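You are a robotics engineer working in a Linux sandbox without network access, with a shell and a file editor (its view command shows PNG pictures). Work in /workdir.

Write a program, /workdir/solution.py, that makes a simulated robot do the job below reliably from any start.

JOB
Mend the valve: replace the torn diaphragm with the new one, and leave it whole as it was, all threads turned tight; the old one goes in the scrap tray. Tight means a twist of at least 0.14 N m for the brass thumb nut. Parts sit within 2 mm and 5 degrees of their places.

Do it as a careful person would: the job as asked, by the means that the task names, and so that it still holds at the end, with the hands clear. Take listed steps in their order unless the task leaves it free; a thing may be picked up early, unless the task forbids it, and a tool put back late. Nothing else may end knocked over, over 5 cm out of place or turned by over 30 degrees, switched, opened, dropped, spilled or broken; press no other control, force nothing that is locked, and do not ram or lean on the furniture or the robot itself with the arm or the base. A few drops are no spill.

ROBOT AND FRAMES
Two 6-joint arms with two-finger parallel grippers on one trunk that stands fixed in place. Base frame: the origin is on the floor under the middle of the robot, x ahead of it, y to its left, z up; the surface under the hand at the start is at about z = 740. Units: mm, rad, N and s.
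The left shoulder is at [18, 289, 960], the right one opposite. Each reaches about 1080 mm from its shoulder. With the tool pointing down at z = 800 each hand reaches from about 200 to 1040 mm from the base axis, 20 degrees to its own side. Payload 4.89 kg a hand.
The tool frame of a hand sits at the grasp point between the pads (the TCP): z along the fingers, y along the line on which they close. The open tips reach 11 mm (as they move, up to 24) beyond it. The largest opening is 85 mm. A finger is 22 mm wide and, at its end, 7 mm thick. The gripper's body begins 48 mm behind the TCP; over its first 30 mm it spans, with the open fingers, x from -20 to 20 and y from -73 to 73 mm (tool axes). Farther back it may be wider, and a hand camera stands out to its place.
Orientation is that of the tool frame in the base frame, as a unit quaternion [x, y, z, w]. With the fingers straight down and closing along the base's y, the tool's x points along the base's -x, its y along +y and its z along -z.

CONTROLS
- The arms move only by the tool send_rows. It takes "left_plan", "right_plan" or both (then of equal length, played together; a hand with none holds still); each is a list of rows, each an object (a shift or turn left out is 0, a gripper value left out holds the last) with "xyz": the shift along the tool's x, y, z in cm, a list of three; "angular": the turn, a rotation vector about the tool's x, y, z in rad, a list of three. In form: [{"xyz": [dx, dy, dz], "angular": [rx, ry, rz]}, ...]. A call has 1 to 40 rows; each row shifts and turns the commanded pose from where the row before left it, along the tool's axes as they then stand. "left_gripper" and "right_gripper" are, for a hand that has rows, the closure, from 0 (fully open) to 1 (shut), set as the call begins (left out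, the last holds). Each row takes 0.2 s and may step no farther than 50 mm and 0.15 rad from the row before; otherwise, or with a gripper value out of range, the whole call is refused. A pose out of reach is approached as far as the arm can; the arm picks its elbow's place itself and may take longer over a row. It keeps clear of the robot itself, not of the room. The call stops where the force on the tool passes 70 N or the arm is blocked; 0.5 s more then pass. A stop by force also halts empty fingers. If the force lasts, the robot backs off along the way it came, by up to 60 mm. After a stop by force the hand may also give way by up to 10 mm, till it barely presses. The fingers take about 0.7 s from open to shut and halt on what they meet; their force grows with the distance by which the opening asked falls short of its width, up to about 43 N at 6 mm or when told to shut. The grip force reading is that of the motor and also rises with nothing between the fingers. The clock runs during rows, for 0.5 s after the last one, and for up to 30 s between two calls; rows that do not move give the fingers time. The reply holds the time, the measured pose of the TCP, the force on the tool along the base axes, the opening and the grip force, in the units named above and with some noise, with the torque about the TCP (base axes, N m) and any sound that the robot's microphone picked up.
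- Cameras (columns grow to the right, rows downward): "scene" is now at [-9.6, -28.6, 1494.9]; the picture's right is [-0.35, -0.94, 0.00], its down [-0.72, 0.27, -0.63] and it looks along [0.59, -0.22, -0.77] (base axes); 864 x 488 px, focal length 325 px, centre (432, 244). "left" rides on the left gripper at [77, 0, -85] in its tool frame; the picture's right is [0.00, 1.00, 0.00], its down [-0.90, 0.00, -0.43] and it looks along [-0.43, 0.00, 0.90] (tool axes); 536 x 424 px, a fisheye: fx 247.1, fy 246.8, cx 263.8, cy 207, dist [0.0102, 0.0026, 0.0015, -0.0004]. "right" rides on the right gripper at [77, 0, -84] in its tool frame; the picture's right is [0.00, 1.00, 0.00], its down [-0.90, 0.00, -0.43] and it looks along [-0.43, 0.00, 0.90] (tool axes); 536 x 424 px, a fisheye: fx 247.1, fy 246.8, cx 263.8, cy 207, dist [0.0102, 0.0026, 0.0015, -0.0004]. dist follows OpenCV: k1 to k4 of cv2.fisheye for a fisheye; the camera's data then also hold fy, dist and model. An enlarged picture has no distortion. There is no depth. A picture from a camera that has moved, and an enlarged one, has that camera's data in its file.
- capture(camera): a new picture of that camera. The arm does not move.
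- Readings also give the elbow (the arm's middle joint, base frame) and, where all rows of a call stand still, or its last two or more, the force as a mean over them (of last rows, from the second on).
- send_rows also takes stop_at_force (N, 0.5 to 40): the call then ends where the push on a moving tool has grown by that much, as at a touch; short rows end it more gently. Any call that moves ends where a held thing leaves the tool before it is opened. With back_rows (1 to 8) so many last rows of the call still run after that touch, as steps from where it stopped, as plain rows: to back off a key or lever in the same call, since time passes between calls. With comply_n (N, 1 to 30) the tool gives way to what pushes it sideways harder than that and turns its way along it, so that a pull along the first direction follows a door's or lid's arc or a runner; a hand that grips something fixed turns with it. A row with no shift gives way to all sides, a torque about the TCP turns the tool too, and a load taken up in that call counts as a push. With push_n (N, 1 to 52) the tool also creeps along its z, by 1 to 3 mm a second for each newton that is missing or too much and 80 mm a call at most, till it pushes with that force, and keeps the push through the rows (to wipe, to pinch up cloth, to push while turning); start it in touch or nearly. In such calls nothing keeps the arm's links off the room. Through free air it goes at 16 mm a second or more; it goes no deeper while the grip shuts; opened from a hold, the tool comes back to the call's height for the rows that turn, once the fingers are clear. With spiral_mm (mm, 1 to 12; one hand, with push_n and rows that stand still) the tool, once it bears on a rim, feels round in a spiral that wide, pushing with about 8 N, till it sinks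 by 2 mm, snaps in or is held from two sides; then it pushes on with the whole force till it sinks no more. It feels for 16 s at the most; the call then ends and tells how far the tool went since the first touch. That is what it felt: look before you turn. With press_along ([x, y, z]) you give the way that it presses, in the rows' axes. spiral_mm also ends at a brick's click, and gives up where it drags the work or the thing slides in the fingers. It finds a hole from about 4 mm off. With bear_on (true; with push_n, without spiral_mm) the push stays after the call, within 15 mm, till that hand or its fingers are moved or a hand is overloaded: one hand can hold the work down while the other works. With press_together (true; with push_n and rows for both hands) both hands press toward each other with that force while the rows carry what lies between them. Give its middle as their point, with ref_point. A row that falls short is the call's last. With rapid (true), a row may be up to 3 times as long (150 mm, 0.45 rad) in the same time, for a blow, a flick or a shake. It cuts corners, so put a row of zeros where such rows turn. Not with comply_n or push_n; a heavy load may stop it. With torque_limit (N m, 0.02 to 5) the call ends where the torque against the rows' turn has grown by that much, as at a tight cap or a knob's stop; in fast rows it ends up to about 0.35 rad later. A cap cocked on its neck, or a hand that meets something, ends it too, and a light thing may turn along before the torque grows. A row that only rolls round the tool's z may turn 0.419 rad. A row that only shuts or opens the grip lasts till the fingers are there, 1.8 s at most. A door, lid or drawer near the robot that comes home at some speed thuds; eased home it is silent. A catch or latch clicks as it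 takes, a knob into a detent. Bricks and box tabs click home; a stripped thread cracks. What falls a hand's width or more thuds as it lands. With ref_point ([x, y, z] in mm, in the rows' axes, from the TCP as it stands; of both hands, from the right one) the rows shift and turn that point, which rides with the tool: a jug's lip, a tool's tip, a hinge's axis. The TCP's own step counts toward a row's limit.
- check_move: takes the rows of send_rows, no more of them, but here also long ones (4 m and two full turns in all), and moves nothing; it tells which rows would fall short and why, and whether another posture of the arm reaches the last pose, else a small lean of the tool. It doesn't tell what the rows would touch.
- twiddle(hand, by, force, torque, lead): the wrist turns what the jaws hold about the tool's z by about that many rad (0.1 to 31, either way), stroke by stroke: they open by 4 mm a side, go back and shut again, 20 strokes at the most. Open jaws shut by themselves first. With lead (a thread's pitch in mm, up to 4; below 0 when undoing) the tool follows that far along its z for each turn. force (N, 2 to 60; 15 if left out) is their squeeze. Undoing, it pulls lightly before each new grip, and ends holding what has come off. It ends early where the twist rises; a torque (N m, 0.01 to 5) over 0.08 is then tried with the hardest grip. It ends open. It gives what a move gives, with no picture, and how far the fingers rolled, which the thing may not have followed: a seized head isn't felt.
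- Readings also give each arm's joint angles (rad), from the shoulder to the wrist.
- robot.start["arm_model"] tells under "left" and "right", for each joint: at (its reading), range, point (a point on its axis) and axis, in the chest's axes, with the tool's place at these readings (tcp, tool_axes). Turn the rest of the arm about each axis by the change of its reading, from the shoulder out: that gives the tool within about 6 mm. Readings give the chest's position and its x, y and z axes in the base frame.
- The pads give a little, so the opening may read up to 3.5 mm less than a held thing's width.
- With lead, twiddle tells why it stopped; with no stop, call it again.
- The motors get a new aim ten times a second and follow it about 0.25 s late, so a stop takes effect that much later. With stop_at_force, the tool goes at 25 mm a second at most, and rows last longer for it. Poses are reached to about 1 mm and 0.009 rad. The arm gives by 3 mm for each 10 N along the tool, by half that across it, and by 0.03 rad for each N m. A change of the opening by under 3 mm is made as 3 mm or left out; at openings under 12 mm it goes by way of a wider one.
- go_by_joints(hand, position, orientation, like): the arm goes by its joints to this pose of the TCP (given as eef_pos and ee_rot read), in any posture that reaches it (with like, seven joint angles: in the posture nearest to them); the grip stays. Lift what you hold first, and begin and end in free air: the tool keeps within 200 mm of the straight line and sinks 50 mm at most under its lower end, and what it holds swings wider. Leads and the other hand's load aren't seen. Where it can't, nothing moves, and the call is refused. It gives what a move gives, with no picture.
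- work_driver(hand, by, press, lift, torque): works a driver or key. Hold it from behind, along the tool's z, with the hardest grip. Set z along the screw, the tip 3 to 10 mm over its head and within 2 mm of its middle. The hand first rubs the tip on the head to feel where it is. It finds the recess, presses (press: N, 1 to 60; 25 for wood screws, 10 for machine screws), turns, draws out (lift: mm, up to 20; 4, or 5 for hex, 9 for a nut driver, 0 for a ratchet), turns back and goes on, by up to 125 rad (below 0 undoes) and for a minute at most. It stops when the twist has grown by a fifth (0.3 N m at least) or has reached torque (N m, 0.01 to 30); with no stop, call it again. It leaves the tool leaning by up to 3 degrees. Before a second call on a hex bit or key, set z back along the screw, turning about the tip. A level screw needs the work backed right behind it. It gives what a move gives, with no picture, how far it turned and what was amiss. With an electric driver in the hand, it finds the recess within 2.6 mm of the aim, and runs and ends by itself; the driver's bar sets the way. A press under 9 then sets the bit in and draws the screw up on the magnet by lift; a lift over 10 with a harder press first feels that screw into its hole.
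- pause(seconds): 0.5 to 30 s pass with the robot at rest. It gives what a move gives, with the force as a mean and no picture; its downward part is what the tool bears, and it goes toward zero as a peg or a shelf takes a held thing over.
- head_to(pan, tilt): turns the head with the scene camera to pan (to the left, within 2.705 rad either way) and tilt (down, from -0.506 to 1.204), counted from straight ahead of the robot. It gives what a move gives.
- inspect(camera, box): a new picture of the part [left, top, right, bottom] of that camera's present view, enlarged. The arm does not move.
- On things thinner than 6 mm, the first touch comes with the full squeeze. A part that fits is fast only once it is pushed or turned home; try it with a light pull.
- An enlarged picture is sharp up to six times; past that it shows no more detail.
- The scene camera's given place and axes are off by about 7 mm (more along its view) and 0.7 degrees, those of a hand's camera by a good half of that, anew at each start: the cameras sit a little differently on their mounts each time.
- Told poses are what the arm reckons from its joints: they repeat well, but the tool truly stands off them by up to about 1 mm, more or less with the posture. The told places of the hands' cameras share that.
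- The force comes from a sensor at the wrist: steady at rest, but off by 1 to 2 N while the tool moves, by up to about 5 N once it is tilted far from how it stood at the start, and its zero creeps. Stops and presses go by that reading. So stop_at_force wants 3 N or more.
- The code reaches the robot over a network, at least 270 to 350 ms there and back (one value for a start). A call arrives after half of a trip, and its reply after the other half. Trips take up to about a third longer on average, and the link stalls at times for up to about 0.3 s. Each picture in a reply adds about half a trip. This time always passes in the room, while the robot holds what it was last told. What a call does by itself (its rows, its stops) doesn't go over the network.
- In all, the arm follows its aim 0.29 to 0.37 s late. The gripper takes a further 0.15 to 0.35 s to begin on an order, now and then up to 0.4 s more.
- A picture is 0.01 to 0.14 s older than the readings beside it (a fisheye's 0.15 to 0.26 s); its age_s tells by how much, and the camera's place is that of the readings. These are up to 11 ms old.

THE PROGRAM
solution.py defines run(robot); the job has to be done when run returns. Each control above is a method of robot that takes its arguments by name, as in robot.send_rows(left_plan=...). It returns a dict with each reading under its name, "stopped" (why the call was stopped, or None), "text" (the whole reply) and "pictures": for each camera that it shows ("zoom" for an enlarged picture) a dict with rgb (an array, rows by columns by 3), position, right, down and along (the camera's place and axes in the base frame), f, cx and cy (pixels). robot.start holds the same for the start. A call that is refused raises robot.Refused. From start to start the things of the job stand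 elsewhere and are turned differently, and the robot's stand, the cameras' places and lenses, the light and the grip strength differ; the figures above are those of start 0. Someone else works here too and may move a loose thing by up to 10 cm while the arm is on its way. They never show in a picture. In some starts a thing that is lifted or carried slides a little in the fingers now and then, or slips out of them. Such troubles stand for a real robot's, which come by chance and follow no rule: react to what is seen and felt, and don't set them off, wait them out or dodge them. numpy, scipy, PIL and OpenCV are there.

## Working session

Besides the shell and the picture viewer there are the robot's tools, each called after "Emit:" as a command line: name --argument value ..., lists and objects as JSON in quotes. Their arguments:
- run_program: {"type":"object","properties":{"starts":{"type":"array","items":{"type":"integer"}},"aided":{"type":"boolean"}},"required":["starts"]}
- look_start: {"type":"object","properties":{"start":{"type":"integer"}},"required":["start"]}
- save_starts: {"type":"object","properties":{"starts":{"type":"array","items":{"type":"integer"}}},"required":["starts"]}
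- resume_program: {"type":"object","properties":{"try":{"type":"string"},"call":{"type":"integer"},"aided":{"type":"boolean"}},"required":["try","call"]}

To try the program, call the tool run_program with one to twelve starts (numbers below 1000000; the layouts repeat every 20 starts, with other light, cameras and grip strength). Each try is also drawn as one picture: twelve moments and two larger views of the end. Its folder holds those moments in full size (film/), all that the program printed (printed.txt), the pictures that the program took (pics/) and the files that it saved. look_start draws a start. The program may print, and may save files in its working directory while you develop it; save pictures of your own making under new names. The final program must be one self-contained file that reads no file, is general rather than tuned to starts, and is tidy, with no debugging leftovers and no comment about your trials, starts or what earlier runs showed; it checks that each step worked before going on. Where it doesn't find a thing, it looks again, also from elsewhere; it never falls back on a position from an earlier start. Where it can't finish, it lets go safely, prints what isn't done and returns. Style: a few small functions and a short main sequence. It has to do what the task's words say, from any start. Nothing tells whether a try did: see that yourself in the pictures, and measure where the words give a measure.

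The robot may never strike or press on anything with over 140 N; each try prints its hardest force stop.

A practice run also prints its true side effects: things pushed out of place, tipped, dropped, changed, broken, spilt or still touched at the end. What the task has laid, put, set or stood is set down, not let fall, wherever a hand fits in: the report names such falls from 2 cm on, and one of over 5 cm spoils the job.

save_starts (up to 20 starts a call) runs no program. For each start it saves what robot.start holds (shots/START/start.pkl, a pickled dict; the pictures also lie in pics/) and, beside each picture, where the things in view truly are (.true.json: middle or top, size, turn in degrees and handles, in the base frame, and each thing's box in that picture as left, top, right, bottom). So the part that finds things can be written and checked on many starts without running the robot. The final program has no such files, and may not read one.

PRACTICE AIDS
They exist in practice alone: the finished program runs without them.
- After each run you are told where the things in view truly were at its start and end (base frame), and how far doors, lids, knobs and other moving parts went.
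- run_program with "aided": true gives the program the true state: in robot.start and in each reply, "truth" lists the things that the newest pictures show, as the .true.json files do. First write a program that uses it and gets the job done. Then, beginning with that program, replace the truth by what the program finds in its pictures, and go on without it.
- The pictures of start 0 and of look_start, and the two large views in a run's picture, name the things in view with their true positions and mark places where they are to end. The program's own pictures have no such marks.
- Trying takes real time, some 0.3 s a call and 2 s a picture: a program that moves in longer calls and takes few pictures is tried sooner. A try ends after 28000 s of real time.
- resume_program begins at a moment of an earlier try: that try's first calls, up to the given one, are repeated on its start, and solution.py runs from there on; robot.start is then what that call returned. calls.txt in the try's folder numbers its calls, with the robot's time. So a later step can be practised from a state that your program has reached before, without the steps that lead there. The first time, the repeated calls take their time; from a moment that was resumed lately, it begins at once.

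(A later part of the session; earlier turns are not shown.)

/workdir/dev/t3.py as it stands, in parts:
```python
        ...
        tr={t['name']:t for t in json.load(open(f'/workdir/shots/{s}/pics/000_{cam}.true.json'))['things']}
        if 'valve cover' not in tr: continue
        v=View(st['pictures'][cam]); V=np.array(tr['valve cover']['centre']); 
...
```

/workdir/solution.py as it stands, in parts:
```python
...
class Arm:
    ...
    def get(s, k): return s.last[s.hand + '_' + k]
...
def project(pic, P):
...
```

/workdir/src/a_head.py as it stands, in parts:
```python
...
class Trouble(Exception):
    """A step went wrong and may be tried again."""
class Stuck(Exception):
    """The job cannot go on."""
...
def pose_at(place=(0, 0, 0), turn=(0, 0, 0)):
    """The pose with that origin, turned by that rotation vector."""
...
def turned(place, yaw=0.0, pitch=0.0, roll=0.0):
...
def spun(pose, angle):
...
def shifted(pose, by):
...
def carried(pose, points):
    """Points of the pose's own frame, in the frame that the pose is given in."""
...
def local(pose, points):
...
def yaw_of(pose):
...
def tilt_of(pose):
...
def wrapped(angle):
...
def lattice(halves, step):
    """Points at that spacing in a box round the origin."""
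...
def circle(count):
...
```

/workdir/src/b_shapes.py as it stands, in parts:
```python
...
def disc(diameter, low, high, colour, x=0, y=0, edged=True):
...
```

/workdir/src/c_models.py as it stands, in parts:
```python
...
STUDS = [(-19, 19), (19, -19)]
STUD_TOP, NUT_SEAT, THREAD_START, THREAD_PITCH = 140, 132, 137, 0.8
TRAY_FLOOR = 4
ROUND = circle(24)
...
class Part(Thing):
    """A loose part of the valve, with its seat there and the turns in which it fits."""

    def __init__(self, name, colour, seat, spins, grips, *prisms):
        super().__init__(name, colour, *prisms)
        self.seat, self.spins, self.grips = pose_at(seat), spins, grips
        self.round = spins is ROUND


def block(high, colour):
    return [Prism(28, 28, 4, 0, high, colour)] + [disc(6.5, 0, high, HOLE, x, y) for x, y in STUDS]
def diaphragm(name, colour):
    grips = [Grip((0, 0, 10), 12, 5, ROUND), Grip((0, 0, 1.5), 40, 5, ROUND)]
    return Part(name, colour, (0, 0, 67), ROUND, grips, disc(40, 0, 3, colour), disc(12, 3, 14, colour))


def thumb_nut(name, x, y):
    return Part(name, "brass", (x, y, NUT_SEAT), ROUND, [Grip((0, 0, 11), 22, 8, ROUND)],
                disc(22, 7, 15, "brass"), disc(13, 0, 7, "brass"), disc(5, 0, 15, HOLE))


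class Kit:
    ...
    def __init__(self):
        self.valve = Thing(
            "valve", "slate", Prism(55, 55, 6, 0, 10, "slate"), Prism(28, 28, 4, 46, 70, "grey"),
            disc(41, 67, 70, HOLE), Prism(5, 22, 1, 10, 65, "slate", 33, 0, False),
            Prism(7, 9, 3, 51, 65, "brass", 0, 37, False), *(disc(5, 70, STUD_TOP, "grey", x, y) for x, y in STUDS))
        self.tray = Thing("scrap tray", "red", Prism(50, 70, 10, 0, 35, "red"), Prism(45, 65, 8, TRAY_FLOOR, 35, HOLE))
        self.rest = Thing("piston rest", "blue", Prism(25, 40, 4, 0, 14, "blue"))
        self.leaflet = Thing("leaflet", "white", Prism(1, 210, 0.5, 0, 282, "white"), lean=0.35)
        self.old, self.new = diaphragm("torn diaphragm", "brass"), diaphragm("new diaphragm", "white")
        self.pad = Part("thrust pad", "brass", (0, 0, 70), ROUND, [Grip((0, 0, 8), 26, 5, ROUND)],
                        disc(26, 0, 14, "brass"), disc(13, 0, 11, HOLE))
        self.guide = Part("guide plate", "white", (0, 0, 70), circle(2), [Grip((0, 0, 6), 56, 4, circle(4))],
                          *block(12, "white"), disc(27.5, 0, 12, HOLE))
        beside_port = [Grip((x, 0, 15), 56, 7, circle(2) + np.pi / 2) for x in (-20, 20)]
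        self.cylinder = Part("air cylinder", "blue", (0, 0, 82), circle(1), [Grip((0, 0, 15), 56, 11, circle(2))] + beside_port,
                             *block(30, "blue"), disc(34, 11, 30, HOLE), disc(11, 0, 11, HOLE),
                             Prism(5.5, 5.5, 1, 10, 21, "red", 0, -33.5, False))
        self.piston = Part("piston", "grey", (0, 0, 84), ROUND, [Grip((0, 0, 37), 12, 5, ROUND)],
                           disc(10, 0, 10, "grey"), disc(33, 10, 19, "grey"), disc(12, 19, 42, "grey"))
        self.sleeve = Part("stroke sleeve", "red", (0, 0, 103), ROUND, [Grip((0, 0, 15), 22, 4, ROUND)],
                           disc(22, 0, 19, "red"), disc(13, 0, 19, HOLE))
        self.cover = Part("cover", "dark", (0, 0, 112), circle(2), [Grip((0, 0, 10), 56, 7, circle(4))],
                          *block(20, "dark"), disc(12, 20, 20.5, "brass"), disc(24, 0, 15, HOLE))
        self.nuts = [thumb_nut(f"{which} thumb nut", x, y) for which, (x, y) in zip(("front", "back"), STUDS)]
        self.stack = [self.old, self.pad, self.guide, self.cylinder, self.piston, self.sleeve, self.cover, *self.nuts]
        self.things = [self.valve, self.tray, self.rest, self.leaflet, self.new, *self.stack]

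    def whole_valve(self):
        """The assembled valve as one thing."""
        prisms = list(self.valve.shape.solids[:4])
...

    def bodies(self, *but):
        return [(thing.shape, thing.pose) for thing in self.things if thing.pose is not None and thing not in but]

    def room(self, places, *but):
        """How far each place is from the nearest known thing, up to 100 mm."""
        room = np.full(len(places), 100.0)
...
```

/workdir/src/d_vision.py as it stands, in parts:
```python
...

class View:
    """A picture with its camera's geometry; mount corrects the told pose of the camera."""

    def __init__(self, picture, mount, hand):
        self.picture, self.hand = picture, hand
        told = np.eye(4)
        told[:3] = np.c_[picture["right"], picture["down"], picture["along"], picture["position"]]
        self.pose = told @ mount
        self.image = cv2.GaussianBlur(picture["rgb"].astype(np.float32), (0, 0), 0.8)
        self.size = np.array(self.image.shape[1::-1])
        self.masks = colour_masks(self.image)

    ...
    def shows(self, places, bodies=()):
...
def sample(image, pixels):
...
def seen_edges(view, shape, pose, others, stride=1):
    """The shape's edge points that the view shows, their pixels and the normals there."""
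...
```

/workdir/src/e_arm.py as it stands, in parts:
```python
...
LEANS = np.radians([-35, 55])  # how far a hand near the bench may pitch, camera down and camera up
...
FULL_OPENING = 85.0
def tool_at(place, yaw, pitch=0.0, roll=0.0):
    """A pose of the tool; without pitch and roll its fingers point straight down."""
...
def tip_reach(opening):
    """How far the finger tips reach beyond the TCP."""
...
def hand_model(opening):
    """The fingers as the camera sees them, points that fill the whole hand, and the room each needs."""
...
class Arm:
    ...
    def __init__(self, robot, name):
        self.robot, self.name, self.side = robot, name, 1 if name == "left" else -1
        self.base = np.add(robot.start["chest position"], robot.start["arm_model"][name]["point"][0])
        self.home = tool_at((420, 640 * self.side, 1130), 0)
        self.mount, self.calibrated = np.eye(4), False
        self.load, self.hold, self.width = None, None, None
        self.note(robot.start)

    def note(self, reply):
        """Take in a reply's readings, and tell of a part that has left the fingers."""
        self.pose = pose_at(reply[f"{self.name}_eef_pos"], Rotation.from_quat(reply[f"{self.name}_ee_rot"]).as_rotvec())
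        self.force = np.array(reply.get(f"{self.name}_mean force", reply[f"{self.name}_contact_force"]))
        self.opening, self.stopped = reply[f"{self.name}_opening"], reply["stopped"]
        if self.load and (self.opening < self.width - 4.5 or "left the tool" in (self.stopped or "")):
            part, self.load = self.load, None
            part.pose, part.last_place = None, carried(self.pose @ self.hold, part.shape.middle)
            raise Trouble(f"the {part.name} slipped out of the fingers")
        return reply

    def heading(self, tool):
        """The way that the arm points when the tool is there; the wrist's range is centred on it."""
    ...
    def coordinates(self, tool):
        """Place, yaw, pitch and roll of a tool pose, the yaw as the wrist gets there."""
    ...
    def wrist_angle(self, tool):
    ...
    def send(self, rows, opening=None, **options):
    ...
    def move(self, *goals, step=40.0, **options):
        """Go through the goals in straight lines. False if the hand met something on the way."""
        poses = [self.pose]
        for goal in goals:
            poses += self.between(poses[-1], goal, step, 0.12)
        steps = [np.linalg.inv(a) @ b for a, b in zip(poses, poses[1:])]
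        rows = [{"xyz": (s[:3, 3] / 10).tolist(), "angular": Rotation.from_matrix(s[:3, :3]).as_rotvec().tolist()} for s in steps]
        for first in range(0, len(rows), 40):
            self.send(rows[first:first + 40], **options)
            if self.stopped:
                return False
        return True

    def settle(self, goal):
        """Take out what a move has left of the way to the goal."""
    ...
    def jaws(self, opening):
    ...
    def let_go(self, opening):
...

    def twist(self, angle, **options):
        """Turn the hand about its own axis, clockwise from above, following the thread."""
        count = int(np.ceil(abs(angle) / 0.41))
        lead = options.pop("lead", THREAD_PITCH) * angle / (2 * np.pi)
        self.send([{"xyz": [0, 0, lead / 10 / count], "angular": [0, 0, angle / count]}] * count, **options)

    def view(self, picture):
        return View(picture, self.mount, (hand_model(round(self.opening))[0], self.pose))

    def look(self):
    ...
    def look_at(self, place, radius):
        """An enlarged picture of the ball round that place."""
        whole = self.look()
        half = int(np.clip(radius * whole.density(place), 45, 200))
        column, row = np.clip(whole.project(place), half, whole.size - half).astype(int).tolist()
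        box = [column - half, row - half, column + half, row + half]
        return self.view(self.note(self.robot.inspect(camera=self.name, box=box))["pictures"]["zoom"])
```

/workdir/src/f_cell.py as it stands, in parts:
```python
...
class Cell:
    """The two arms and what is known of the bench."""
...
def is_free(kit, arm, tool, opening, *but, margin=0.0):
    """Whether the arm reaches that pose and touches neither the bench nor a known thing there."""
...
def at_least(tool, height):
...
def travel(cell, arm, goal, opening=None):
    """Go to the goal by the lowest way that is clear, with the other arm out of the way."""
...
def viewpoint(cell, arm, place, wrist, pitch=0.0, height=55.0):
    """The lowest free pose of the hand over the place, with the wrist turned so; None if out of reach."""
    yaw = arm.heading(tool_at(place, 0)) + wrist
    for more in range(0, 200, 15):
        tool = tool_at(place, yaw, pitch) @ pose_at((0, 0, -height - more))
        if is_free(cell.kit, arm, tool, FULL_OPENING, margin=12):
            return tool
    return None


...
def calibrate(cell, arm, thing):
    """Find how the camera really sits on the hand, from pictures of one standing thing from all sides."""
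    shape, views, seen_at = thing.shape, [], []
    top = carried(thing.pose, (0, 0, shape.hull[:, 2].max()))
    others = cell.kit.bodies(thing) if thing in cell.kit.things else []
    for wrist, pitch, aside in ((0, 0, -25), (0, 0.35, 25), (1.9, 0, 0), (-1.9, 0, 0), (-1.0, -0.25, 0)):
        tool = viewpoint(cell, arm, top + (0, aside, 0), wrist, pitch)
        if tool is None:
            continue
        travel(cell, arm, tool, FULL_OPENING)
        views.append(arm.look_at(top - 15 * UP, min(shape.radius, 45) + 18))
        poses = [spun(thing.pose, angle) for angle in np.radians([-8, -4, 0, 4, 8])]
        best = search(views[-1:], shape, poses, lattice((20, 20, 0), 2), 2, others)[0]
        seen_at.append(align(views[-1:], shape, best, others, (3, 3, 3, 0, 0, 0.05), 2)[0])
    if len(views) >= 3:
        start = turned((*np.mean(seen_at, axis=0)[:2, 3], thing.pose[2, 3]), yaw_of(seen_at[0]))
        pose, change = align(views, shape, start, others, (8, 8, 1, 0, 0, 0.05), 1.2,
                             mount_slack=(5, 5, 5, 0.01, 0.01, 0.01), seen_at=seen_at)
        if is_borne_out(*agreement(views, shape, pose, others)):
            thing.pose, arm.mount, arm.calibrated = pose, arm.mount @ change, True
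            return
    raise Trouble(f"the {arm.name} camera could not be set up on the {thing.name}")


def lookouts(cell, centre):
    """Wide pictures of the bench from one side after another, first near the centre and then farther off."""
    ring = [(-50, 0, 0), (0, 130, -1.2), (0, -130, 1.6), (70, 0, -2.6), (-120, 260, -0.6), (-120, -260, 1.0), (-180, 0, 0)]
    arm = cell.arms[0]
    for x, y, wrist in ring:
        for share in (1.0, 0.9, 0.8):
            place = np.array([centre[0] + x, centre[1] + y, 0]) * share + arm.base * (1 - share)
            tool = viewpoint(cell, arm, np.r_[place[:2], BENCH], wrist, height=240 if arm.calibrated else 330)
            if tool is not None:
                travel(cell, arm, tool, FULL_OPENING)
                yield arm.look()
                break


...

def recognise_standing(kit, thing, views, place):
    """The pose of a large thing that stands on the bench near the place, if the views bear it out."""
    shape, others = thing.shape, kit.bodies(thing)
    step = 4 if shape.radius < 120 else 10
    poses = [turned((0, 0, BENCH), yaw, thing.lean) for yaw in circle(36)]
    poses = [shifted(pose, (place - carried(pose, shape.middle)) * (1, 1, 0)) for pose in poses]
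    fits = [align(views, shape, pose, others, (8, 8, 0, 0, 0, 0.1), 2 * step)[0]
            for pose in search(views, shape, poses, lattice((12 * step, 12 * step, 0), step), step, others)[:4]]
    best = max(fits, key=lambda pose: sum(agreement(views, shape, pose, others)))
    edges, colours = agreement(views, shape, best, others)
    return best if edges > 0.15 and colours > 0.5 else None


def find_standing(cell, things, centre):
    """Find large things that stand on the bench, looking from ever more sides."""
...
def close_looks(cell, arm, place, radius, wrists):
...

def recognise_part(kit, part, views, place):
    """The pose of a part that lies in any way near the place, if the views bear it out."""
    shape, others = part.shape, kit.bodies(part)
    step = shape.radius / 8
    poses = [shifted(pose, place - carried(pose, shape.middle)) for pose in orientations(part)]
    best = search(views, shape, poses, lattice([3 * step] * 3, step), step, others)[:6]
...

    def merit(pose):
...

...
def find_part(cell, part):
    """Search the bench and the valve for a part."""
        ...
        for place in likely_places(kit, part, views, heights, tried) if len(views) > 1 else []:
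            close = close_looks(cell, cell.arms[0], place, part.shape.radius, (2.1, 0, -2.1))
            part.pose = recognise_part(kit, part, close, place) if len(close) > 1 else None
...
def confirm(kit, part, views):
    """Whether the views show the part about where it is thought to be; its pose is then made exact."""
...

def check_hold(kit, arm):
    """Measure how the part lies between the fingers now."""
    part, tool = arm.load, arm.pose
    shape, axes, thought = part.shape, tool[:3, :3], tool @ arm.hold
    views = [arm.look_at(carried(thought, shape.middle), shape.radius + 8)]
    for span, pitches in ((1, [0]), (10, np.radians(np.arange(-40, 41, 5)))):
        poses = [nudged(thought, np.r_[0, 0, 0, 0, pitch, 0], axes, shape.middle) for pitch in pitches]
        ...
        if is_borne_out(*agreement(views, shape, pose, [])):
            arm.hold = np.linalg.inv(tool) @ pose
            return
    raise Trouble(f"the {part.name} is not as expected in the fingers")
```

```bash
cd /workdir; cat > src/g_handle.py <<'E'
# ---------------------------------------------------------------- handling parts

PLAY = 12    # how much wider than a part the jaws open
SQUEEZE = 7  # how much narrower than a part they are told to shut
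STROKE = 5.4
TIGHT = 0.32


def backed(tool, distance):
    return tool @ pose_at((0, 0, -distance))


def lean_of(hold):
    """The pitch of the hand at which a part that is held so stands upright."""
    return np.arctan2(hold[0, 2], -hold[2, 2])


def levelled(part):
    """The part's pose without the noise in its tilt, and a round part's with its y axis level."""
    pose, tilt = part.pose, tilt_of(part.pose)
    if tilt < 0.05:
        pose = turned((0, 0, 0), 0 if part.round else yaw_of(pose))
    elif part.round:
        pose = turned((0, 0, 0), np.arctan2(pose[1, 2], pose[0, 2]), tilt)
    return shifted(pose, part.place - carried(pose, part.shape.middle))


def grasps(arm, part):
    """Tool poses that grip the part, those first that let it be stood up with the least leaning."""
    found = []
    for (rank, grip), pitch in product(enumerate(part.grips), np.radians(np.arange(-35, 56, 5))):
        for way in grip.ways:
            x, y, z = part.pose[:3, :3] @ (np.cos(way), np.sin(way), 0)
            if abs(z) > 0.45:
                continue
            tool = turned(carried(part.pose, grip.point), np.arctan2(-x, y), 0, np.arcsin(z)) @ tool_at((0, 0, 0), 0, pitch)
            lean = lean_of(tool.T @ part.pose)
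            cost = (4 * abs(lean - np.clip(lean, *LEANS)) + abs(lean) + 0.7 * abs(pitch) + 3 * abs(z)
                    + 0.05 * abs(arm.wrist_angle(tool)) + 0.5 * rank)
            for depth, aside in product(np.arange(grip.depth, 1.9, -1.5), (0, -5, 5)):
                loss = 0.3 * (grip.depth / depth - 1) + 0.04 * abs(aside)
                found.append((cost + loss, tool @ pose_at((aside, 0, depth - tip_reach(grip.width))), grip.width))
    return [(tool, width) for _, tool, width in sorted(found, key=lambda entry: entry[0])]


def best_grasp(cell, part, arms):
    """The first of the arms that can grip the part, with its tool pose and the part's width there."""
    for arm in arms:
        for tool, width in grasps(arm, part):
            stages = [(0, width + 3)] + [(back, width + PLAY) for back in (0, 12, 25, 40, 55)]
            if all(is_free(cell.kit, arm, backed(tool, back), opening) for back, opening in stages):
                return arm, tool, width
    raise Stuck(f"no hand can get at the {part.name}")


def close_on(arm, part, tool, width, squeeze=SQUEEZE):
    arm.settle(tool)
    arm.jaws(width - squeeze)
    if not width - 4 < arm.opening < width + 3:
        arm.jaws(width + PLAY)
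        part.pose = None
        raise Trouble(f"the fingers missed the {part.name}")


def take(arm, part, tool, width):
    arm.load, arm.hold, arm.width, part.pose = part, np.linalg.inv(tool) @ part.pose, width, None


def lift(kit, arm):
    """Draw the part off the bench, or off the valve and clear of its studs."""
    places = carried(arm.pose @ arm.hold, arm.load.shape.hull)
    goal = backed(arm.pose, 25)
    if gap(places.mean(axis=0), kit.valve.place) < 45 and places[:, 2].min() > BENCH + 50:
        goal = shifted(arm.pose, (kit.valve.pose[2, 3] + STUD_TOP + 8 - places[:, 2].min()) * UP)
    if not arm.move(goal, step=5, stop_at_force=25):
        part = arm.load
        arm.let_go(arm.width + PLAY)
        part.pose = None
        raise Trouble(f"the {part.name} does not come free")


def pick_up(cell, part, arms):
    kit = cell.kit
    part.pose = thought = levelled(part)
    arm, tool, width = best_grasp(cell, part, arms)
    travel(cell, arm, backed(tool, 55), width + PLAY)
    if not confirm(kit, part, [arm.look_at(part.place, part.shape.radius + 12)]):
        raise Trouble(f"the {part.name} is not where it was")
    if part in kit.nuts and is_on_stud(kit, part):
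        unscrew(kit, arm, part)
    else:
        tool = part.pose @ np.linalg.inv(thought) @ tool
        if not arm.move(tool, step=5, stop_at_force=8):
            part.pose = None
            raise Trouble(f"the fingers met something at the {part.name}")
        close_on(arm, part, tool, width)
        take(arm, part, tool, width)
    lift(kit, arm)


def lower(arm, tool, beyond):
    """Go gently down to the pose and a little beyond; how far above it the hand came to bear."""
    if arm.pose[2, 3] - tool[2, 3] < 8 or arm.move(shifted(tool, 6 * UP), step=4, stop_at_force=5):
        arm.move(shifted(tool, -beyond * UP), step=1, stop_at_force=4)
    return arm.pose[2, 3] - tool[2, 3]


def resting_poses(kit, arm, spot):
    """Free tool poses that put the part down at the spot as nearly upright as may be."""
    lean, yaw = lean_of(arm.hold), arm.coordinates(arm.pose)[3]
    hull, middle = carried(arm.hold, arm.load.shape.hull), carried(arm.hold, arm.load.shape.middle)
    for turn in sorted(wrapped(circle(12)), key=abs):
        tool = tool_at((0, 0, 0), yaw + turn, np.clip(lean, *LEANS))
        lowest = carried(tool, np.vstack([hull, hand_model(round(arm.opening))[1]]))[:, 2].min()
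        tool = shifted(tool, spot - np.r_[carried(tool, middle)[:2], lowest])
        stages = [shifted(tool, 3 * UP), shifted(tool, 45 * UP), backed(tool, 55)]
        if all(is_free(kit, arm, stage, arm.width + PLAY) for stage in stages):
            yield tool


def looks_bare(kit, arm, spot, colour):
    """Whether what the camera sees of the place below the held part is all of that colour."""
    view, radius = arm.look(), arm.load.shape.radius + 6
    places = spot + lattice((radius, radius, 0), 3)
    places = places[view.shows(places, [(arm.load.shape, shifted(arm.pose @ arm.hold, -2 * UP))])]
    return len(places) == 0 or sample(view.masks[colour], view.project(places)).mean() > 0.8


def set_down(cell, arm, spots, colour=None):
    """Set the held part down on the first of the spots that will do. False if the arm gets to none."""
    kit, part = cell.kit, arm.load
    for spot in spots:
        tool = next(resting_poses(kit, arm, spot), None)
        if tool is None:
            continue
        travel(cell, arm, shifted(tool, 45 * UP))
        if colour and not looks_bare(kit, arm, spot, colour):
            kit.shunned.append(spot)
            continue
        if check_hold(arm):
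            tool = next(resting_poses(kit, arm, spot), tool)
        if abs(lower(arm, tool, 10)) > 8:
            kit.shunned.append(spot)
            raise Trouble(f"the {part.name} does not come to rest where it should")
        arm.move(shifted(arm.pose, (arm.force[2] > 3) * UP))
        arm.let_go(arm.width + PLAY)
        arm.move(backed(arm.pose, 55))
        if tilt_of(part.pose) > 0.25:
            part.pose = None
        else:
            part.pose = turned((*part.place[:2], spot[2]), yaw_of(part.pose))
            confirm(kit, part, [arm.look_at(part.place, part.shape.radius + 12)])
        return True
    return False


def free_spots(cell, part):
    """Places on the bench that both arms reach, with room for the part and the fingers, nearest first."""
    kit, centre = cell.kit, cell.kit.valve.pose[:3, 3]
    spots = lattice((260, 260, 0), 20) + (*centre[:2], BENCH)
    spots = spots[(kit.room(spots + 5 * UP) > part.shape.radius + 32) & (np.linalg.norm(spots - centre, axis=1) > 120)]
    for spot in sorted(spots, key=lambda spot: gap(spot, centre) + 2 * max(0, spot[0] - centre[0] + 50)):
        if all(gap(spot, other) > 45 for other in kit.shunned) and all(gap(spot, arm.base) < 860 for arm in cell.arms):
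            yield spot


def park(cell, arm):
    if not set_down(cell, arm, free_spots(cell, arm.load), "green"):
        raise Stuck(f"there is no room for the {arm.load.name}")
    return True


def is_parked(kit, part):
    return tilt_of(part.pose) < 0.1 and abs(part.pose[2, 3] - BENCH) < 3


def scrap(cell, arm):
    """Lay the held part in the tray. False if this arm cannot."""
    tray = cell.kit.tray
    if next(resting_poses(cell.kit, arm, carried(tray.pose, TRAY_FLOOR * UP)), None) is None:
        return False
    return set_down(cell, arm, [carried(tray.pose, TRAY_FLOOR * UP)])


def is_scrapped(kit, part):
    return np.all(np.abs(local(kit.tray.pose, part.place)) < (38, 58, 28))


def seat_for(kit, arm):
    """The pose of the held part in its seat, turned so that the hand has room there; None if there is none."""
    part = arm.load
    if abs(lean_of(arm.hold)) > (1.5 if part is kit.piston else 0.2):
        return None
    wrist = STROKE / 2 if part in kit.nuts else arm.wrist_angle(arm.pose)
    seats = [spun(shifted(kit.seat(part), part.rest * UP), spin) for spin in part.spins]
    tools = [seat @ np.linalg.inv(arm.hold) for seat in seats]
    for seat, tool in sorted(zip(seats, tools), key=lambda pair: abs(arm.wrist_angle(pair[1]) - wrist)):
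        if all(is_free(kit, arm, shifted(tool, rise * UP), arm.width + PLAY, margin=-0.5) for rise in (1, 15, 40, 80)):
            return seat
    return None


def insert(arm, seat):
    """Lower the held part into its seat, trying a little to each side where it catches."""
    part, height = arm.load, arm.load.entry
    sidesteps = [np.zeros(3)] + [radius * np.array([np.cos(a), np.sin(a), 0]) for radius in (0.7, 1.4) for a in circle(6)]
    for sidestep in sidesteps:
        if arm.pose[2, 3] > (seat @ np.linalg.inv(arm.hold))[2, 3] + height + 10:
            arm.move(shifted(seat @ np.linalg.inv(arm.hold), (height + 6) * UP), step=5, stop_at_force=6)
        if not check_hold(arm):
            raise Trouble(f"the {part.name} is not as expected in the fingers")
        tool = shifted(seat @ np.linalg.inv(arm.hold), sidestep)
        arm.move(shifted(tool, (height + 3) * UP))
        arm.settle(shifted(tool, (height + 3) * UP))
        if height < 12 or arm.move(shifted(tool, (height - 5) * UP), step=1, stop_at_force=4):
            lower(arm, tool, 3)
        height = arm.pose[2, 3] - tool[2, 3]
        if height < 1.5:
            return
        arm.move(shifted(arm.pose, 4 * UP))
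    raise Trouble(f"the {part.name} does not go into its seat")


def fit(cell, arm):
    """Put the held part in its place in the valve. False if it has to be gripped anew for that."""
    kit, part = cell.kit, arm.load
    seat = seat_for(kit, arm) if arm is cell.arms[0] and check_hold(arm) else None
    if seat is None:
        return False
    hover = shifted(seat, (kit.valve.pose[2, 3] + STUD_TOP + 8 - seat[2, 3]) * UP)
    travel(cell, arm, hover @ np.linalg.inv(arm.hold))
    insert(arm, seat)
    if part in kit.nuts:
        arm.twist(arm.wrist_angle(arm.pose) + STROKE / 2)
    arm.let_go(arm.width + PLAY)
    arm.move(backed(arm.pose, 55))
    inspect_seat(cell, part, seat)
    return True


def inspect_seat(cell, part, seat):
    """Look from two sides how the part lies that should be at that pose."""
    part.pose = seat
    confirm(cell.kit, part, close_looks(cell, cell.arms[0], part.place, part.shape.radius, (0.9, -0.9)))


def is_seated(kit, part, above=0.0):
    seat = kit.seat(part)
    turn = min(abs(wrapped(yaw_of(part.pose) - yaw_of(seat) - spin)) for spin in part.spins)
    return (gap(part.pose[:3, 3], seat[:3, 3]) < 1.8 and -1.8 < part.pose[2, 3] - seat[2, 3] < 1.3 + above
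            and tilt_of(part.pose) < 0.07 + 0.01 * above and (part.round or turn < 0.07))


def is_on_stud(kit, nut):
    return is_seated(kit, nut, above=nut.rest + 0.5)


def back_off(cell):
    for arm in cell.arms:
        if arm.pose[2, 3] < 1000:
            arm.move(shifted(arm.pose, 80 * UP), step=10)


def bring(cell, part, deliver, has_arrived, arms):
    """Get the part from wherever it is to where deliver puts it, whatever goes wrong on the way."""
    troubled = False
    for _ in range(24):
        holder = next((arm for arm in cell.arms if arm.load), None)
        try:
            if troubled:
                back_off(cell)
            if holder:
                if troubled or not deliver(cell, holder):
                    park(cell, holder)
            elif part.pose is None:
                find_part(cell, part)
            elif has_arrived(cell.kit, part):
                return
            else:
                pick_up(cell, part, arms)
            troubled = False
        except Trouble as trouble:
            print(f"Trying again: {trouble}.")
            troubled = True
    raise Stuck(f"the {part.name} does not get to its place")


# ---------------------------------------------------------------- the thumb nuts

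def over_nut(kit, arm, nut, wrist):
    """With open fingers, turn the wrist to that angle and come down round the nut's head."""
    grip = nut.grips[0]
    place = np.r_[kit.seat(nut)[:2, 3], nut.pose[2, 3] + grip.point[2] - grip.depth + tip_reach(grip.width)]
    tool = tool_at(place, arm.heading(tool_at(place, 0)) + wrist)
    if abs(arm.wrist_angle(arm.pose) - wrist) > 0.1:
        arm.twist(arm.wrist_angle(arm.pose) - wrist, lead=0)
    if not arm.move(tool, step=5, stop_at_force=8):
        raise Trouble(f"the fingers met something at the {nut.name}")
    return tool


def turn_nut(kit, arm, nut, way, squeeze, **options):
    """One stroke of the wrist, on (1) or off (-1); the fingers stay shut."""
    tool = over_nut(kit, arm, nut, way * STROKE / 2)
    unloaded = arm.force
    close_on(arm, nut, tool, nut.grips[0].width, squeeze)
    arm.twist(way * STROKE, **options)
    height = nut.pose[2, 3] - kit.seat(nut)[2, 3] - way * THREAD_PITCH * STROKE / (2 * np.pi)
    nut.pose = shifted(kit.seat(nut), np.clip(height, 0, nut.rest) * UP)
    return unloaded


def unscrew(kit, arm, nut):
    """Undo the nut till a light pull shows it free, and keep hold of it."""
    width = nut.grips[0].width
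    for _ in range(12):
        unloaded = turn_nut(kit, arm, nut, -1, SQUEEZE)
        before = arm.pose
        arm.send([{"xyz": [0, 0, -0.15]}] * 2 + [{}] * 3)
        if abs(arm.force[2] - unloaded[2]) < 4 and arm.pose[2, 3] - before[2, 3] > 2:
            return take(arm, nut, before, width)
        arm.jaws(width + PLAY)
    raise Stuck(f"the {nut.name} does not come off")


def go_to_nut(cell, arm, nut):
    travel(cell, arm, tool_at(nut.pose[:3, 3] + 50 * UP, arm.coordinates(arm.pose)[3]), nut.grips[0].width + PLAY)


def run_down(cell, arm, nut):
    """Screw the nut on till it bears on the cover; whether it got there."""
    kit, width = cell.kit, nut.grips[0].width
    go_to_nut(cell, arm, nut)
    for _ in range(11):
        turn_nut(kit, arm, nut, 1, 3, torque_limit=0.15)
        bears = arm.stopped
        arm.jaws(width + PLAY)
        if bears:
            break
    arm.move(backed(arm.pose, 40))
    inspect_seat(cell, nut, nut.pose)
    return nut.pose is not None and is_seated(kit, nut)


def screw_on(cell, nut):
    for _ in range(3):
        bring(cell, nut, fit, is_on_stud, cell.arms)
        try:
            if run_down(cell, cell.arms[0], nut):
                return
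        except Trouble as trouble:
            print(f"Trying again: {trouble}.")
            back_off(cell)
        bring(cell, nut, park, is_parked, cell.arms)
    raise Stuck(f"the {nut.name} does not run down its thread")


def tighten(cell, nut):
    arm = cell.arms[0]
    go_to_nut(cell, arm, nut)
    for _ in range(4):
        arm.settle(over_nut(cell.kit, arm, nut, 1.5))
        arm.note(arm.robot.twiddle(hand=arm.name, by=1.5, force=20, torque=TIGHT, lead=THREAD_PITCH))
        tight = "torque asked for" in (arm.stopped or "")
        arm.jaws(nut.grips[0].width + PLAY)
        if tight:
            arm.move(backed(arm.pose, 40))
            return
    raise Stuck(f"the {nut.name} does not get tight")


E
cat > src/h_job.py <<'E'
# ---------------------------------------------------------------- the job

def survey(cell):
    """Find the valve, set up both cameras on it, and find what stands round it."""
    kit = cell.kit
    whole = kit.whole_valve()
    find_standing(cell, [whole], (680, 50))
    if whole.pose is None:
        raise Stuck("the valve is nowhere to be seen")
    for arm in reversed(cell.arms):
        calibrate(cell, arm, whole)
    kit.valve.pose = whole.pose
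    for part in kit.stack:
        part.pose = kit.seat(part)
    find_standing(cell, [kit.leaflet, kit.tray, kit.rest], kit.valve.place)
    if kit.tray.pose is None:
        raise Stuck("the scrap tray is nowhere to be seen")
    find_part(cell, kit.new)


def take_off(cell, part):
    bring(cell, part, park, is_parked, cell.arms)


def throw_away(cell, part):
    arms = sorted(cell.arms, key=lambda arm: gap(arm.base, cell.kit.tray.place))
    bring(cell, part, scrap, is_scrapped, arms)


def put_in(cell, part):
    bring(cell, part, fit, is_seated, cell.arms)


def check_in(cell, part):
    """See that a part that rode in the cylinder is still there, and fetch it if it is not."""
    cell.kit.riders.clear()
    inspect_seat(cell, part, cell.kit.seat(part))
    put_in(cell, part)


def withdraw(cell):
    """Set down what a hand still holds, and take both hands away from the bench."""
    for arm in cell.arms:
        try:
            if arm.load:
                back_off(cell)
                park(cell, arm)
        except (Trouble, Stuck) as trouble:
            print(f"While letting go: {trouble}.")
        if not arm.load:
            arm.move(at_least(arm.pose, 1000), arm.home)


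def run(robot):
    cell = Cell(robot)
    kit = cell.kit
    plates = [kit.cover, kit.cylinder, kit.guide, kit.pad]
    steps = ([(take_off, part) for part in kit.nuts + plates]
             + [(throw_away, kit.old)]
             + [(put_in, part) for part in (kit.new, kit.pad, kit.guide, kit.cylinder)]
             + [(check_in, kit.sleeve), (put_in, kit.cover)]
             + [(step, nut) for step in (screw_on, tighten) for nut in kit.nuts])
    try:
        survey(cell)
        while steps:
            step, part = steps[0]
            step(cell, part)
            steps.pop(0)
        print("The valve is mended.")
    except (Trouble, Stuck, robot.Refused) as trouble:
        print(f"Stopped: {trouble}.")
        for step, part in steps:
            print(f"Not done: {step.__name__.replace('_', ' ')} the {part.name}.")
    withdraw(cell)
E
python3 - <<'E'
import re
def sub(f,a,b,n=1):
    s=open(f).read(); assert a in s,(f,a); open(f,'w').write(s.replace(a,b) if n==0 else s.replace(a,b,n))
f='src/e_arm.py'
sub(f,"""            part.pose, part.last_place = None, carried(self.pose @ self.hold, part.shape.middle)
""","")
sub(f,"""    def twist(self, angle, **options):""","""    def twist(self, angle, lead=THREAD_PITCH, **options):""")
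sub(f,"""        lead = options.pop("lead", THREAD_PITCH) * angle / (2 * np.pi)
        self.send([{"xyz": [0, 0, lead / 10 / count], "angular": [0, 0, angle / count]}] * count, **options)""",
"""        advance = lead * angle / (2 * np.pi)
        self.send([{"xyz": [0, 0, advance / 10 / count], "angular": [0, 0, angle / count]}] * count, **options)""")
f='src/f_cell.py'
sub(f,'''def check_hold(kit, arm):
    """Measure how the part lies between the fingers now."""''','''def check_hold(arm):
    """Measure how the part lies between the fingers now. False if it cannot be made out."""''')
sub(f,'''            return
    raise Trouble(f"the {part.name} is not as expected in the fingers")''','''            return True
    return False''')
sub(f,'''    """The lowest free pose of the hand over the place, with the wrist turned so; None if out of reach."""
    yaw = arm.heading(tool_at(place, 0)) + wrist
    for more in range(0, 200, 15):
        tool = tool_at(place, yaw, pitch) @ pose_at((0, 0, -height - more))
''','''    """The lowest free pose of the hand over the place or a little short of it; None if there is none."""
    homeward = (arm.base - place) * (1, 1, 0) / gap(arm.base, place)
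    for short, more in product(range(0, 130, 20), range(0, 200, 15)):
        tool = tool_at(place + short * homeward, arm.heading(tool_at(place, 0)) + wrist, pitch) @ pose_at((0, 0, -height - more))
''')
sub(f,'''        for share in (1.0, 0.9, 0.8):
            place = np.array([centre[0] + x, centre[1] + y, 0]) * share + arm.base * (1 - share)
            tool = viewpoint(cell, arm, np.r_[place[:2], BENCH], wrist, height=240 if arm.calibrated else 330)
            if tool is not None:
                travel(cell, arm, tool, FULL_OPENING)
                yield arm.look()
                break
''','''        place = np.array([centre[0] + x, centre[1] + y, BENCH])
        tool = viewpoint(cell, arm, place, wrist, height=330 if cell.kit.leaflet.pose is None else 220)
        if tool is not None:
            travel(cell, arm, tool, FULL_OPENING)
            yield arm.look()
''')
sub(f,"    others = cell.kit.bodies(thing) if thing in cell.kit.things else []\n","    others = []\n")
sub(f,"thing.pose, arm.mount, arm.calibrated = pose, arm.mount @ change, True","thing.pose, arm.mount = pose, arm.mount @ change")
sub(f,"            close = close_looks(cell, cell.arms[0], place, part.shape.radius, (2.1, 0, -2.1))","""            arm = next((arm for arm in cell.arms if gap(arm.base, place) < 930), cell.arms[0])
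            close = close_looks(cell, arm, place, part.shape.radius, (2.1, 0, -2.1))""")
sub('src/e_arm.py',"self.mount, self.calibrated = np.eye(4), False","self.mount = np.eye(4)")
f='src/c_models.py'
sub(f,'''    """A loose part of the valve, with its seat there and the turns in which it fits."""

    def __init__(self, name, colour, seat, spins, grips, *prisms):
        super().__init__(name, colour, *prisms)
        self.seat, self.spins, self.grips = pose_at(seat), spins, grips
''','''    """A loose part of the valve, with its seat there and the turns in which it fits.

    On its way down it first meets the valve entry mm above its seat, and stops rest mm above it.
    """

    def __init__(self, name, colour, seat, entry, spins, grips, *prisms, rest=0):
        super().__init__(name, colour, *prisms)
        self.seat, self.entry, self.rest, self.spins, self.grips = pose_at(seat), entry, rest, spins, grips
''')
sub(f,"(0, 0, 67), ROUND","(0, 0, 67), 3, ROUND")
sub(f,"(x, y, NUT_SEAT), ROUND","(x, y, 132), 3, ROUND")
sub(f,'''disc(5, 0, 15, HOLE))''','''disc(5, 0, 15, HOLE), rest=5)''')
sub(f,"STUD_TOP, NUT_SEAT, THREAD_START, THREAD_PITCH = 140, 132, 137, 0.8","STUD_TOP, THREAD_PITCH = 140, 0.8")
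sub(f,'"brass", (0, 0, 70), ROUND','"brass", (0, 0, 70), 11, ROUND')
sub(f,'"white", (0, 0, 70), circle','"white", (0, 0, 70), 70, circle')
sub(f,'(0, 0, 82), circle','(0, 0, 82), 58, circle')
sub(f,'(0, 0, 84), ROUND','(0, 0, 84), 18, ROUND')
sub(f,'(0, 0, 103), ROUND','(0, 0, 103), 23, ROUND')
sub(f,'(0, 0, 112), circle','(0, 0, 112), 28, circle')
sub(f,'''self.new, *self.stack]
''','''self.new, *self.stack]
        self.riders = [self.piston, self.sleeve]  # they stay in the cylinder when it is taken off
        self.shunned = []                         # places on the bench that proved not to be free
''')
sub(f,'''    def bodies(self, *but):
''','''    def bodies(self, *but):
        for rider in self.riders:
            carrier = self.cylinder.pose
            rider.pose = None if carrier is None else carrier @ np.linalg.inv(self.cylinder.seat) @ rider.seat
''')
E
cat > dev/harness.py <<'E'


# ================================================================ development harness
import time as _time, sys as _sys, pickle as _pickle, traceback as _tb
np.set_printoptions(precision=2, suppress=True, linewidth=220)
_DEV = dict(truth={}, n=0, clock=0, t0=_time.time(), cell=None, k=0)
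_LOG = open('log.txt', 'w')
def _log(*a):
    print(f"[{_DEV['n']:4d} {_DEV['clock']:5.0f}s {_time.time()-_DEV['t0']:5.0f}r]", *a, file=_LOG, flush=True)
_print = print
def print(*a, **k):
    if 'file' not in k: _log('PRINT', *a)
    _print(*a, **k)
_TN = {'cover': 'valve cover', 'front thumb nut': 'brass thumb nut', 'back thumb nut': 'brass thumb nut'}
def _truth(part, near=None):
    n = _TN.get(part.name, part.name)
    c = [t for t in _DEV['truth'] if n in t['name'] and 'centre' in t]
    if not c: return None
    return min(c, key=lambda t: np.linalg.norm(np.array(t['centre']) - near)) if near is not None else c[0]
def _err(part, pose):
    if pose is None: return 'None'
    mid = carried(pose, part.shape.middle + ((0, -5.5, 0) if 'cylinder' in part.name else 0)); t = _truth(part, mid)
    s = f"at {mid} tilt {np.degrees(tilt_of(pose)):.1f} yaw {np.degrees(yaw_of(pose)):.1f}"
    return s + (f" | err {mid - t['centre']} tilt {t.get('tilt')} yaw {t['yaw']}" if t else '')
def _overlay(view, shape, pose, others, tag):
    im = view.picture['rgb'].copy()
    if pose is not None:
        for u, v in seen_edges(view, shape, pose, others)[1]: cv2.circle(im, (int(u * 8), int(v * 8)), 8, (255, 0, 255), -1, cv2.LINE_AA, 3)
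    _DEV['k'] += 1
    cv2.imwrite(f"ov_{_DEV['k']:03d}_{_DEV['n']}_{tag.replace(' ', '_')}.jpg", im[..., ::-1])
class _Robot:
    def __init__(s, r): s._r = r; s.start = r.start; s.Refused = r.Refused; _DEV['truth'] = r.start.get('truth', [])
    def __getattr__(s, k):
        def call(**kw):
            r = getattr(s._r, k)(**kw); _DEV['n'] += 1; _DEV['clock'] = r['clock']; _DEV['truth'] = r.get('truth', _DEV['truth'])
            h = 'right' if 'right_plan' in kw or kw.get('hand') == 'right' else 'left'
            if r['stopped'] or r.get('heard') or _DEV.get('verbose'):
                _log('   call', k, h, np.array(r[h + '_eef_pos']), 'F', r[h + '_contact_force'], 'o', r[h + '_opening'], (r['stopped'] or '')[:70], r.get('heard') or '')
            return r
        return call
def _wrap(name, after):
    f = globals()[name]
    def g(*a, **k):
        try: r = f(*a, **k)
        except (Trouble, Stuck) as e:
            _log(name, 'raised', e); raise
        after(r, *a, **k); return r
    g.__name__ = name
    globals()[name] = g
def _a_agree(r, views, shape, pose, others): _DEV['agree'] = (np.array(r), views, shape, pose, others)
def _last(tag, save=False):
    r, views, shape, pose, others = _DEV['agree']
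    for v in views: _overlay(v, shape, pose, others, tag)
    if save: _pickle.dump([(v.picture, v.pose, v.hand[1], v.hand[0].prisms) for v in views] + [pose, [(s.prisms, p) for s, p in others], _DEV['truth']], open(f"dump_{_DEV['k']:03d}.pkl", 'wb'))
    return f"agree {r} ov{_DEV['k']}"
_wrap('agreement', _a_agree)
_wrap('calibrate', lambda r, cell, arm, t: _log('calibrate', arm.name, t.pose[:3, 3], f"{np.degrees(yaw_of(t.pose)):.2f}", arm.mount[:3, 3], _last('calib')))
_wrap('recognise_standing', lambda r, kit, t, views, place: _log('standing', t.name, place, _err(t, r), _last(t.name)))
_wrap('recognise_part', lambda r, kit, t, views, place: _log('recognise', t.name, place, _err(t, r), _last('rec ' + t.name, True)))
_wrap('confirm', lambda r, kit, t, views: _log('confirm', t.name, len(views), _err(t, _DEV['agree'][3]), r, _last('conf ' + t.name, not r or _DEV.get('dump'))))
_wrap('check_hold', lambda r, arm: _log('hold', arm.load.name, carried(arm.hold, arm.load.shape.middle), f"lean {np.degrees(lean_of(arm.hold)):.1f}", _err(arm.load, arm.pose @ arm.hold).split('|')[-1], r, _last('hold ' + arm.load.name, not r or _DEV.get('dump'))))
_wrap('best_grasp', lambda r, cell, p, arms: _log('grasp', p.name, r[0].name, r[1][:3, 3], np.degrees(r[0].coordinates(r[1])[3:]), r[2]))
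_wrap('lower', lambda r, arm, tool, b: _log('lower', arm.load.name, f"{r:.2f}", 'xy', (arm.pose - tool)[:2, 3], 'F', arm.force))
_wrap('insert', lambda r, arm, seat: _log('inserted', _err(arm.load, seat)))
_wrap('turn_nut', lambda r, kit, arm, nut, way, sq, **o: _log('stroke', way, f"o {arm.opening} F {arm.force - r}", _err(nut, nut.pose).split('|')[-1]))
for _n in ('take_off', 'throw_away', 'put_in', 'check_in', 'screw_on', 'tighten'):
    _wrap(_n, lambda r, cell, p, _n=_n: (_log('=====', _n, p.name, _err(p, p.pose)), _save(cell)))
def _save(cell):
    _pickle.dump(dict(poses={t.name: t.pose for t in cell.kit.things}, mounts=[a.mount for a in cell.arms], riders=len(cell.kit.riders)), open(f"state_{_DEV['n']}.pkl", 'wb'))
def _restore(cell, path):
    d = _pickle.load(open(path, 'rb'))
    for t in cell.kit.things: t.pose = d['poses'][t.name]
    for a, m in zip(cell.arms, d['mounts']): a.mount = m
    if not d['riders']: cell.kit.riders.clear()
_run = run
def run(robot):
    try:
        (globals().get('_scenario') or _run)(_Robot(robot))
    except Exception:
        _log(_tb.format_exc()); raise
    _log('end')
E
cat > build.sh <<'E'
#!/bin/bash
# build.sh [extra files...]  -> solution.py
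cd /workdir; cat src/*.py "$@" > solution.py; python3 -m py_compile solution.py && wc -l solution.py
E
chmod +x build.sh
cat > dev/s_survey.py <<'E'
def _scenario(robot):
    cell = Cell(robot); survey(cell); _save(cell)
E
./build.sh dev/harness.py dev/s_survey.py
```

```text
1429 solution.py
```

Emit:
run_program --starts '[4]' --aided true

```text
start 4: the program crashed; ended at 6 s after 3 calls; force stops 0; side effects: none; picture: runs/016_start4/film.png
truly, at the start (base frame, mm): new diaphragm middle [713.0, -16.0, 747.0], turned -118.0 degrees; guide plate middle [620.0, -50.0, 816.0], turned -90.0 degrees; air cylinder middle [620.0, -56.0, 837.0], turned -90.0 degrees; valve cover middle [620.0, -50.0, 862.0], turned -90.0 degrees; brass thumb nut middle [601.0, -31.0, 879.0], turned -90.0 degrees; brass thumb nut middle [639.0, -69.0, 879.0], turned -90.0 degrees; scrap top [670.0, -350.0, 744.0], turned -90.0 degrees; scrap tray middle [670.0, -350.0, 757.0], turned -90.0 degrees; leaflet middle [862.0, 45.0, 873.0], turned -91.0 degrees
truly, at the end (base frame, mm): new diaphragm middle [713.0, -16.0, 747.0], turned -118.0 degrees; guide plate middle [620.0, -50.0, 816.0], turned -90.0 degrees; air cylinder middle [620.0, -56.0, 837.0], turned -90.0 degrees; valve cover middle [620.0, -50.0, 862.0], turned -90.0 degrees; brass thumb nut middle [601.0, -31.0, 879.0], turned -90.0 degrees; brass thumb nut middle [639.0, -69.0, 879.0], turned -90.0 degrees; scrap top [670.0, -350.0, 744.0], turned -90.0 degrees; leaflet middle [862.0, 45.0, 873.0], turned -91.0 degrees
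Traceback (most recent call last):
  File "solution.py", line 1424, in run
    (globals().get('_scenario') or _run)(_Robot(robot))
    ~~~~~~~~~~~~~~~~~~~~~~~~~~~~~~~~~~~~^^^^^^^^^^^^^^^
  File "solution.py", line 1429, in _scenario
    cell = Cell(robot); survey(cell); _save(cell)
                        ~~~~~~^^^^^^
  File "solution.py", line 1279, in survey
    find_standing(cell, [whole], (680, 50))
    ~~~~~~~~~~~~~^^^^^^^^^^^^^^^^^^^^^^^^^^
  File "solution.py", line 809, in find_standing
    for view in lookouts(cell, centre):
                ~~~~~~~~^^^^^^^^^^^^^^
  File "solution.py", line 770, in lookouts
    yield arm.look()
          ~~~~~~~~^^
  File "solution.py", line 655, in look
    return self.view(self.note(self.robot.capture(camera=self.name))["pictures"][self.name])
                               ~~~~~~~~~~~~~~~~~~^^^^^^^^^^^^^^^^^^
  File "solution.py", line 1381, in call
    r = getattr(s._r, k)(**kw); _DEV['n'] += 1; _DEV['clock'] = r['clock']; _DEV['truth'] = r.get('truth', _DEV['truth'])
                                                                ~^^^^^^^^^
KeyError: 'clock'
```

```bash
cd /workdir; cat > dev/sub.py <<'E'
def sub(f,a,b,n=1):
    f='/workdir/'+f
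    s=open(f).read(); assert a in s,(f,a); open(f,'w').write(s.replace(a,b) if n==0 else s.replace(a,b,n))
E
cd dev; python3 - <<'E'
from sub import sub
f='src/e_arm.py'
sub(f,'''        return View(picture, self.mount, (hand_model(round(self.opening))[0], self.pose))
''','''        self.pose = camera_pose(picture) @ self.tool_from_camera
        return View(picture, self.mount, (hand_model(round(self.opening))[0], self.pose))
''')
sub(f,'self.note(self.robot.capture(camera=self.name))','self.robot.capture(camera=self.name)')
sub(f,'self.note(self.robot.inspect(camera=self.name, box=box))','self.robot.inspect(camera=self.name, box=box)')
sub(f,'''        self.note(robot.start)
''','''        self.note(robot.start)
        self.tool_from_camera = np.linalg.inv(camera_pose(robot.start["pictures"][name])) @ self.pose
''')
sub(f,'''fingers")
        return reply
''','''fingers")
''')
f='src/d_vision.py'
sub(f,'''        told = np.eye(4)
        told[:3] = np.c_[picture["right"], picture["down"], picture["along"], picture["position"]]
        self.pose = told @ mount
''','''        self.pose = camera_pose(picture) @ mount
''')
sub(f,'''class View:''','''def camera_pose(picture):
    axes = Rotation.from_matrix(np.c_[picture["right"], picture["down"], picture["along"]])
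    return pose_at(picture["position"], axes.as_rotvec())


class View:''')
f='src/f_cell.py'
sub(f,'''    part, tool = arm.load, arm.pose
    shape, axes, thought = part.shape, tool[:3, :3], tool @ arm.hold
    views = [arm.look_at(carried(thought, shape.middle), shape.radius + 8)]
''','''    shape = arm.load.shape
    views = [arm.look_at(carried(arm.pose @ arm.hold, shape.middle), shape.radius + 8)]
    axes, thought = arm.pose[:3, :3], arm.pose @ arm.hold
''')
sub(f,"arm.hold = np.linalg.inv(tool) @ pose\n","arm.hold = np.linalg.inv(arm.pose) @ pose\n")
f='dev/harness.py'
sub(f,"_DEV['clock'] = r['clock']","_DEV['clock'] = r.get('clock', _DEV['clock'])")
sub(f,"if r['stopped'] or r.get('heard') or _DEV.get('verbose'):","if 'clock' in r and (r['stopped'] or r.get('heard') or _DEV.get('verbose')):")
sub(f,"_log(_tb.format_exc()); raise","_log(_tb.format_exc()[-900:])")
E
cd ..; ./build.sh dev/harness.py dev/s_survey.py
```

```text
1433 solution.py
```

Emit:
run_program --starts '[4]' --aided true

```text
start 4: the program ran to its end; ended at 135 s after 54 calls; force stops 0; side effects: none; picture: runs/017_start4/film.png
truly, at the start (base frame, mm): new diaphragm middle [713.0, -16.0, 747.0], turned -118.0 degrees; guide plate middle [620.0, -50.0, 816.0], turned -90.0 degrees; air cylinder middle [620.0, -56.0, 837.0], turned -90.0 degrees; valve cover middle [620.0, -50.0, 862.0], turned -90.0 degrees; brass thumb nut middle [601.0, -31.0, 879.0], turned -90.0 degrees; brass thumb nut middle [639.0, -69.0, 879.0], turned -90.0 degrees; scrap top [670.0, -350.0, 744.0], turned -90.0 degrees; scrap tray middle [670.0, -350.0, 757.0], turned -90.0 degrees; leaflet middle [862.0, 45.0, 873.0], turned -91.0 degrees
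truly, at the end (base frame, mm): new diaphragm middle [713.0, -16.0, 747.0], turned -118.0 degrees; guide plate middle [620.0, -50.0, 816.0], turned -90.0 degrees; air cylinder middle [620.0, -56.0, 837.0], turned -90.0 degrees; valve cover middle [620.0, -50.0, 862.0], turned -90.0 degrees; brass thumb nut middle [601.0, -31.0, 879.0], turned -90.0 degrees; brass thumb nut middle [639.0, -69.0, 879.0], turned -90.0 degrees; scrap top [670.0, -350.0, 744.0], turned -90.0 degrees; leaflet middle [873.0, 36.0, 873.0], turned -93.0 degrees; next batch carton middle [940.0, 550.0, 782.0], turned -97.0 degrees
```

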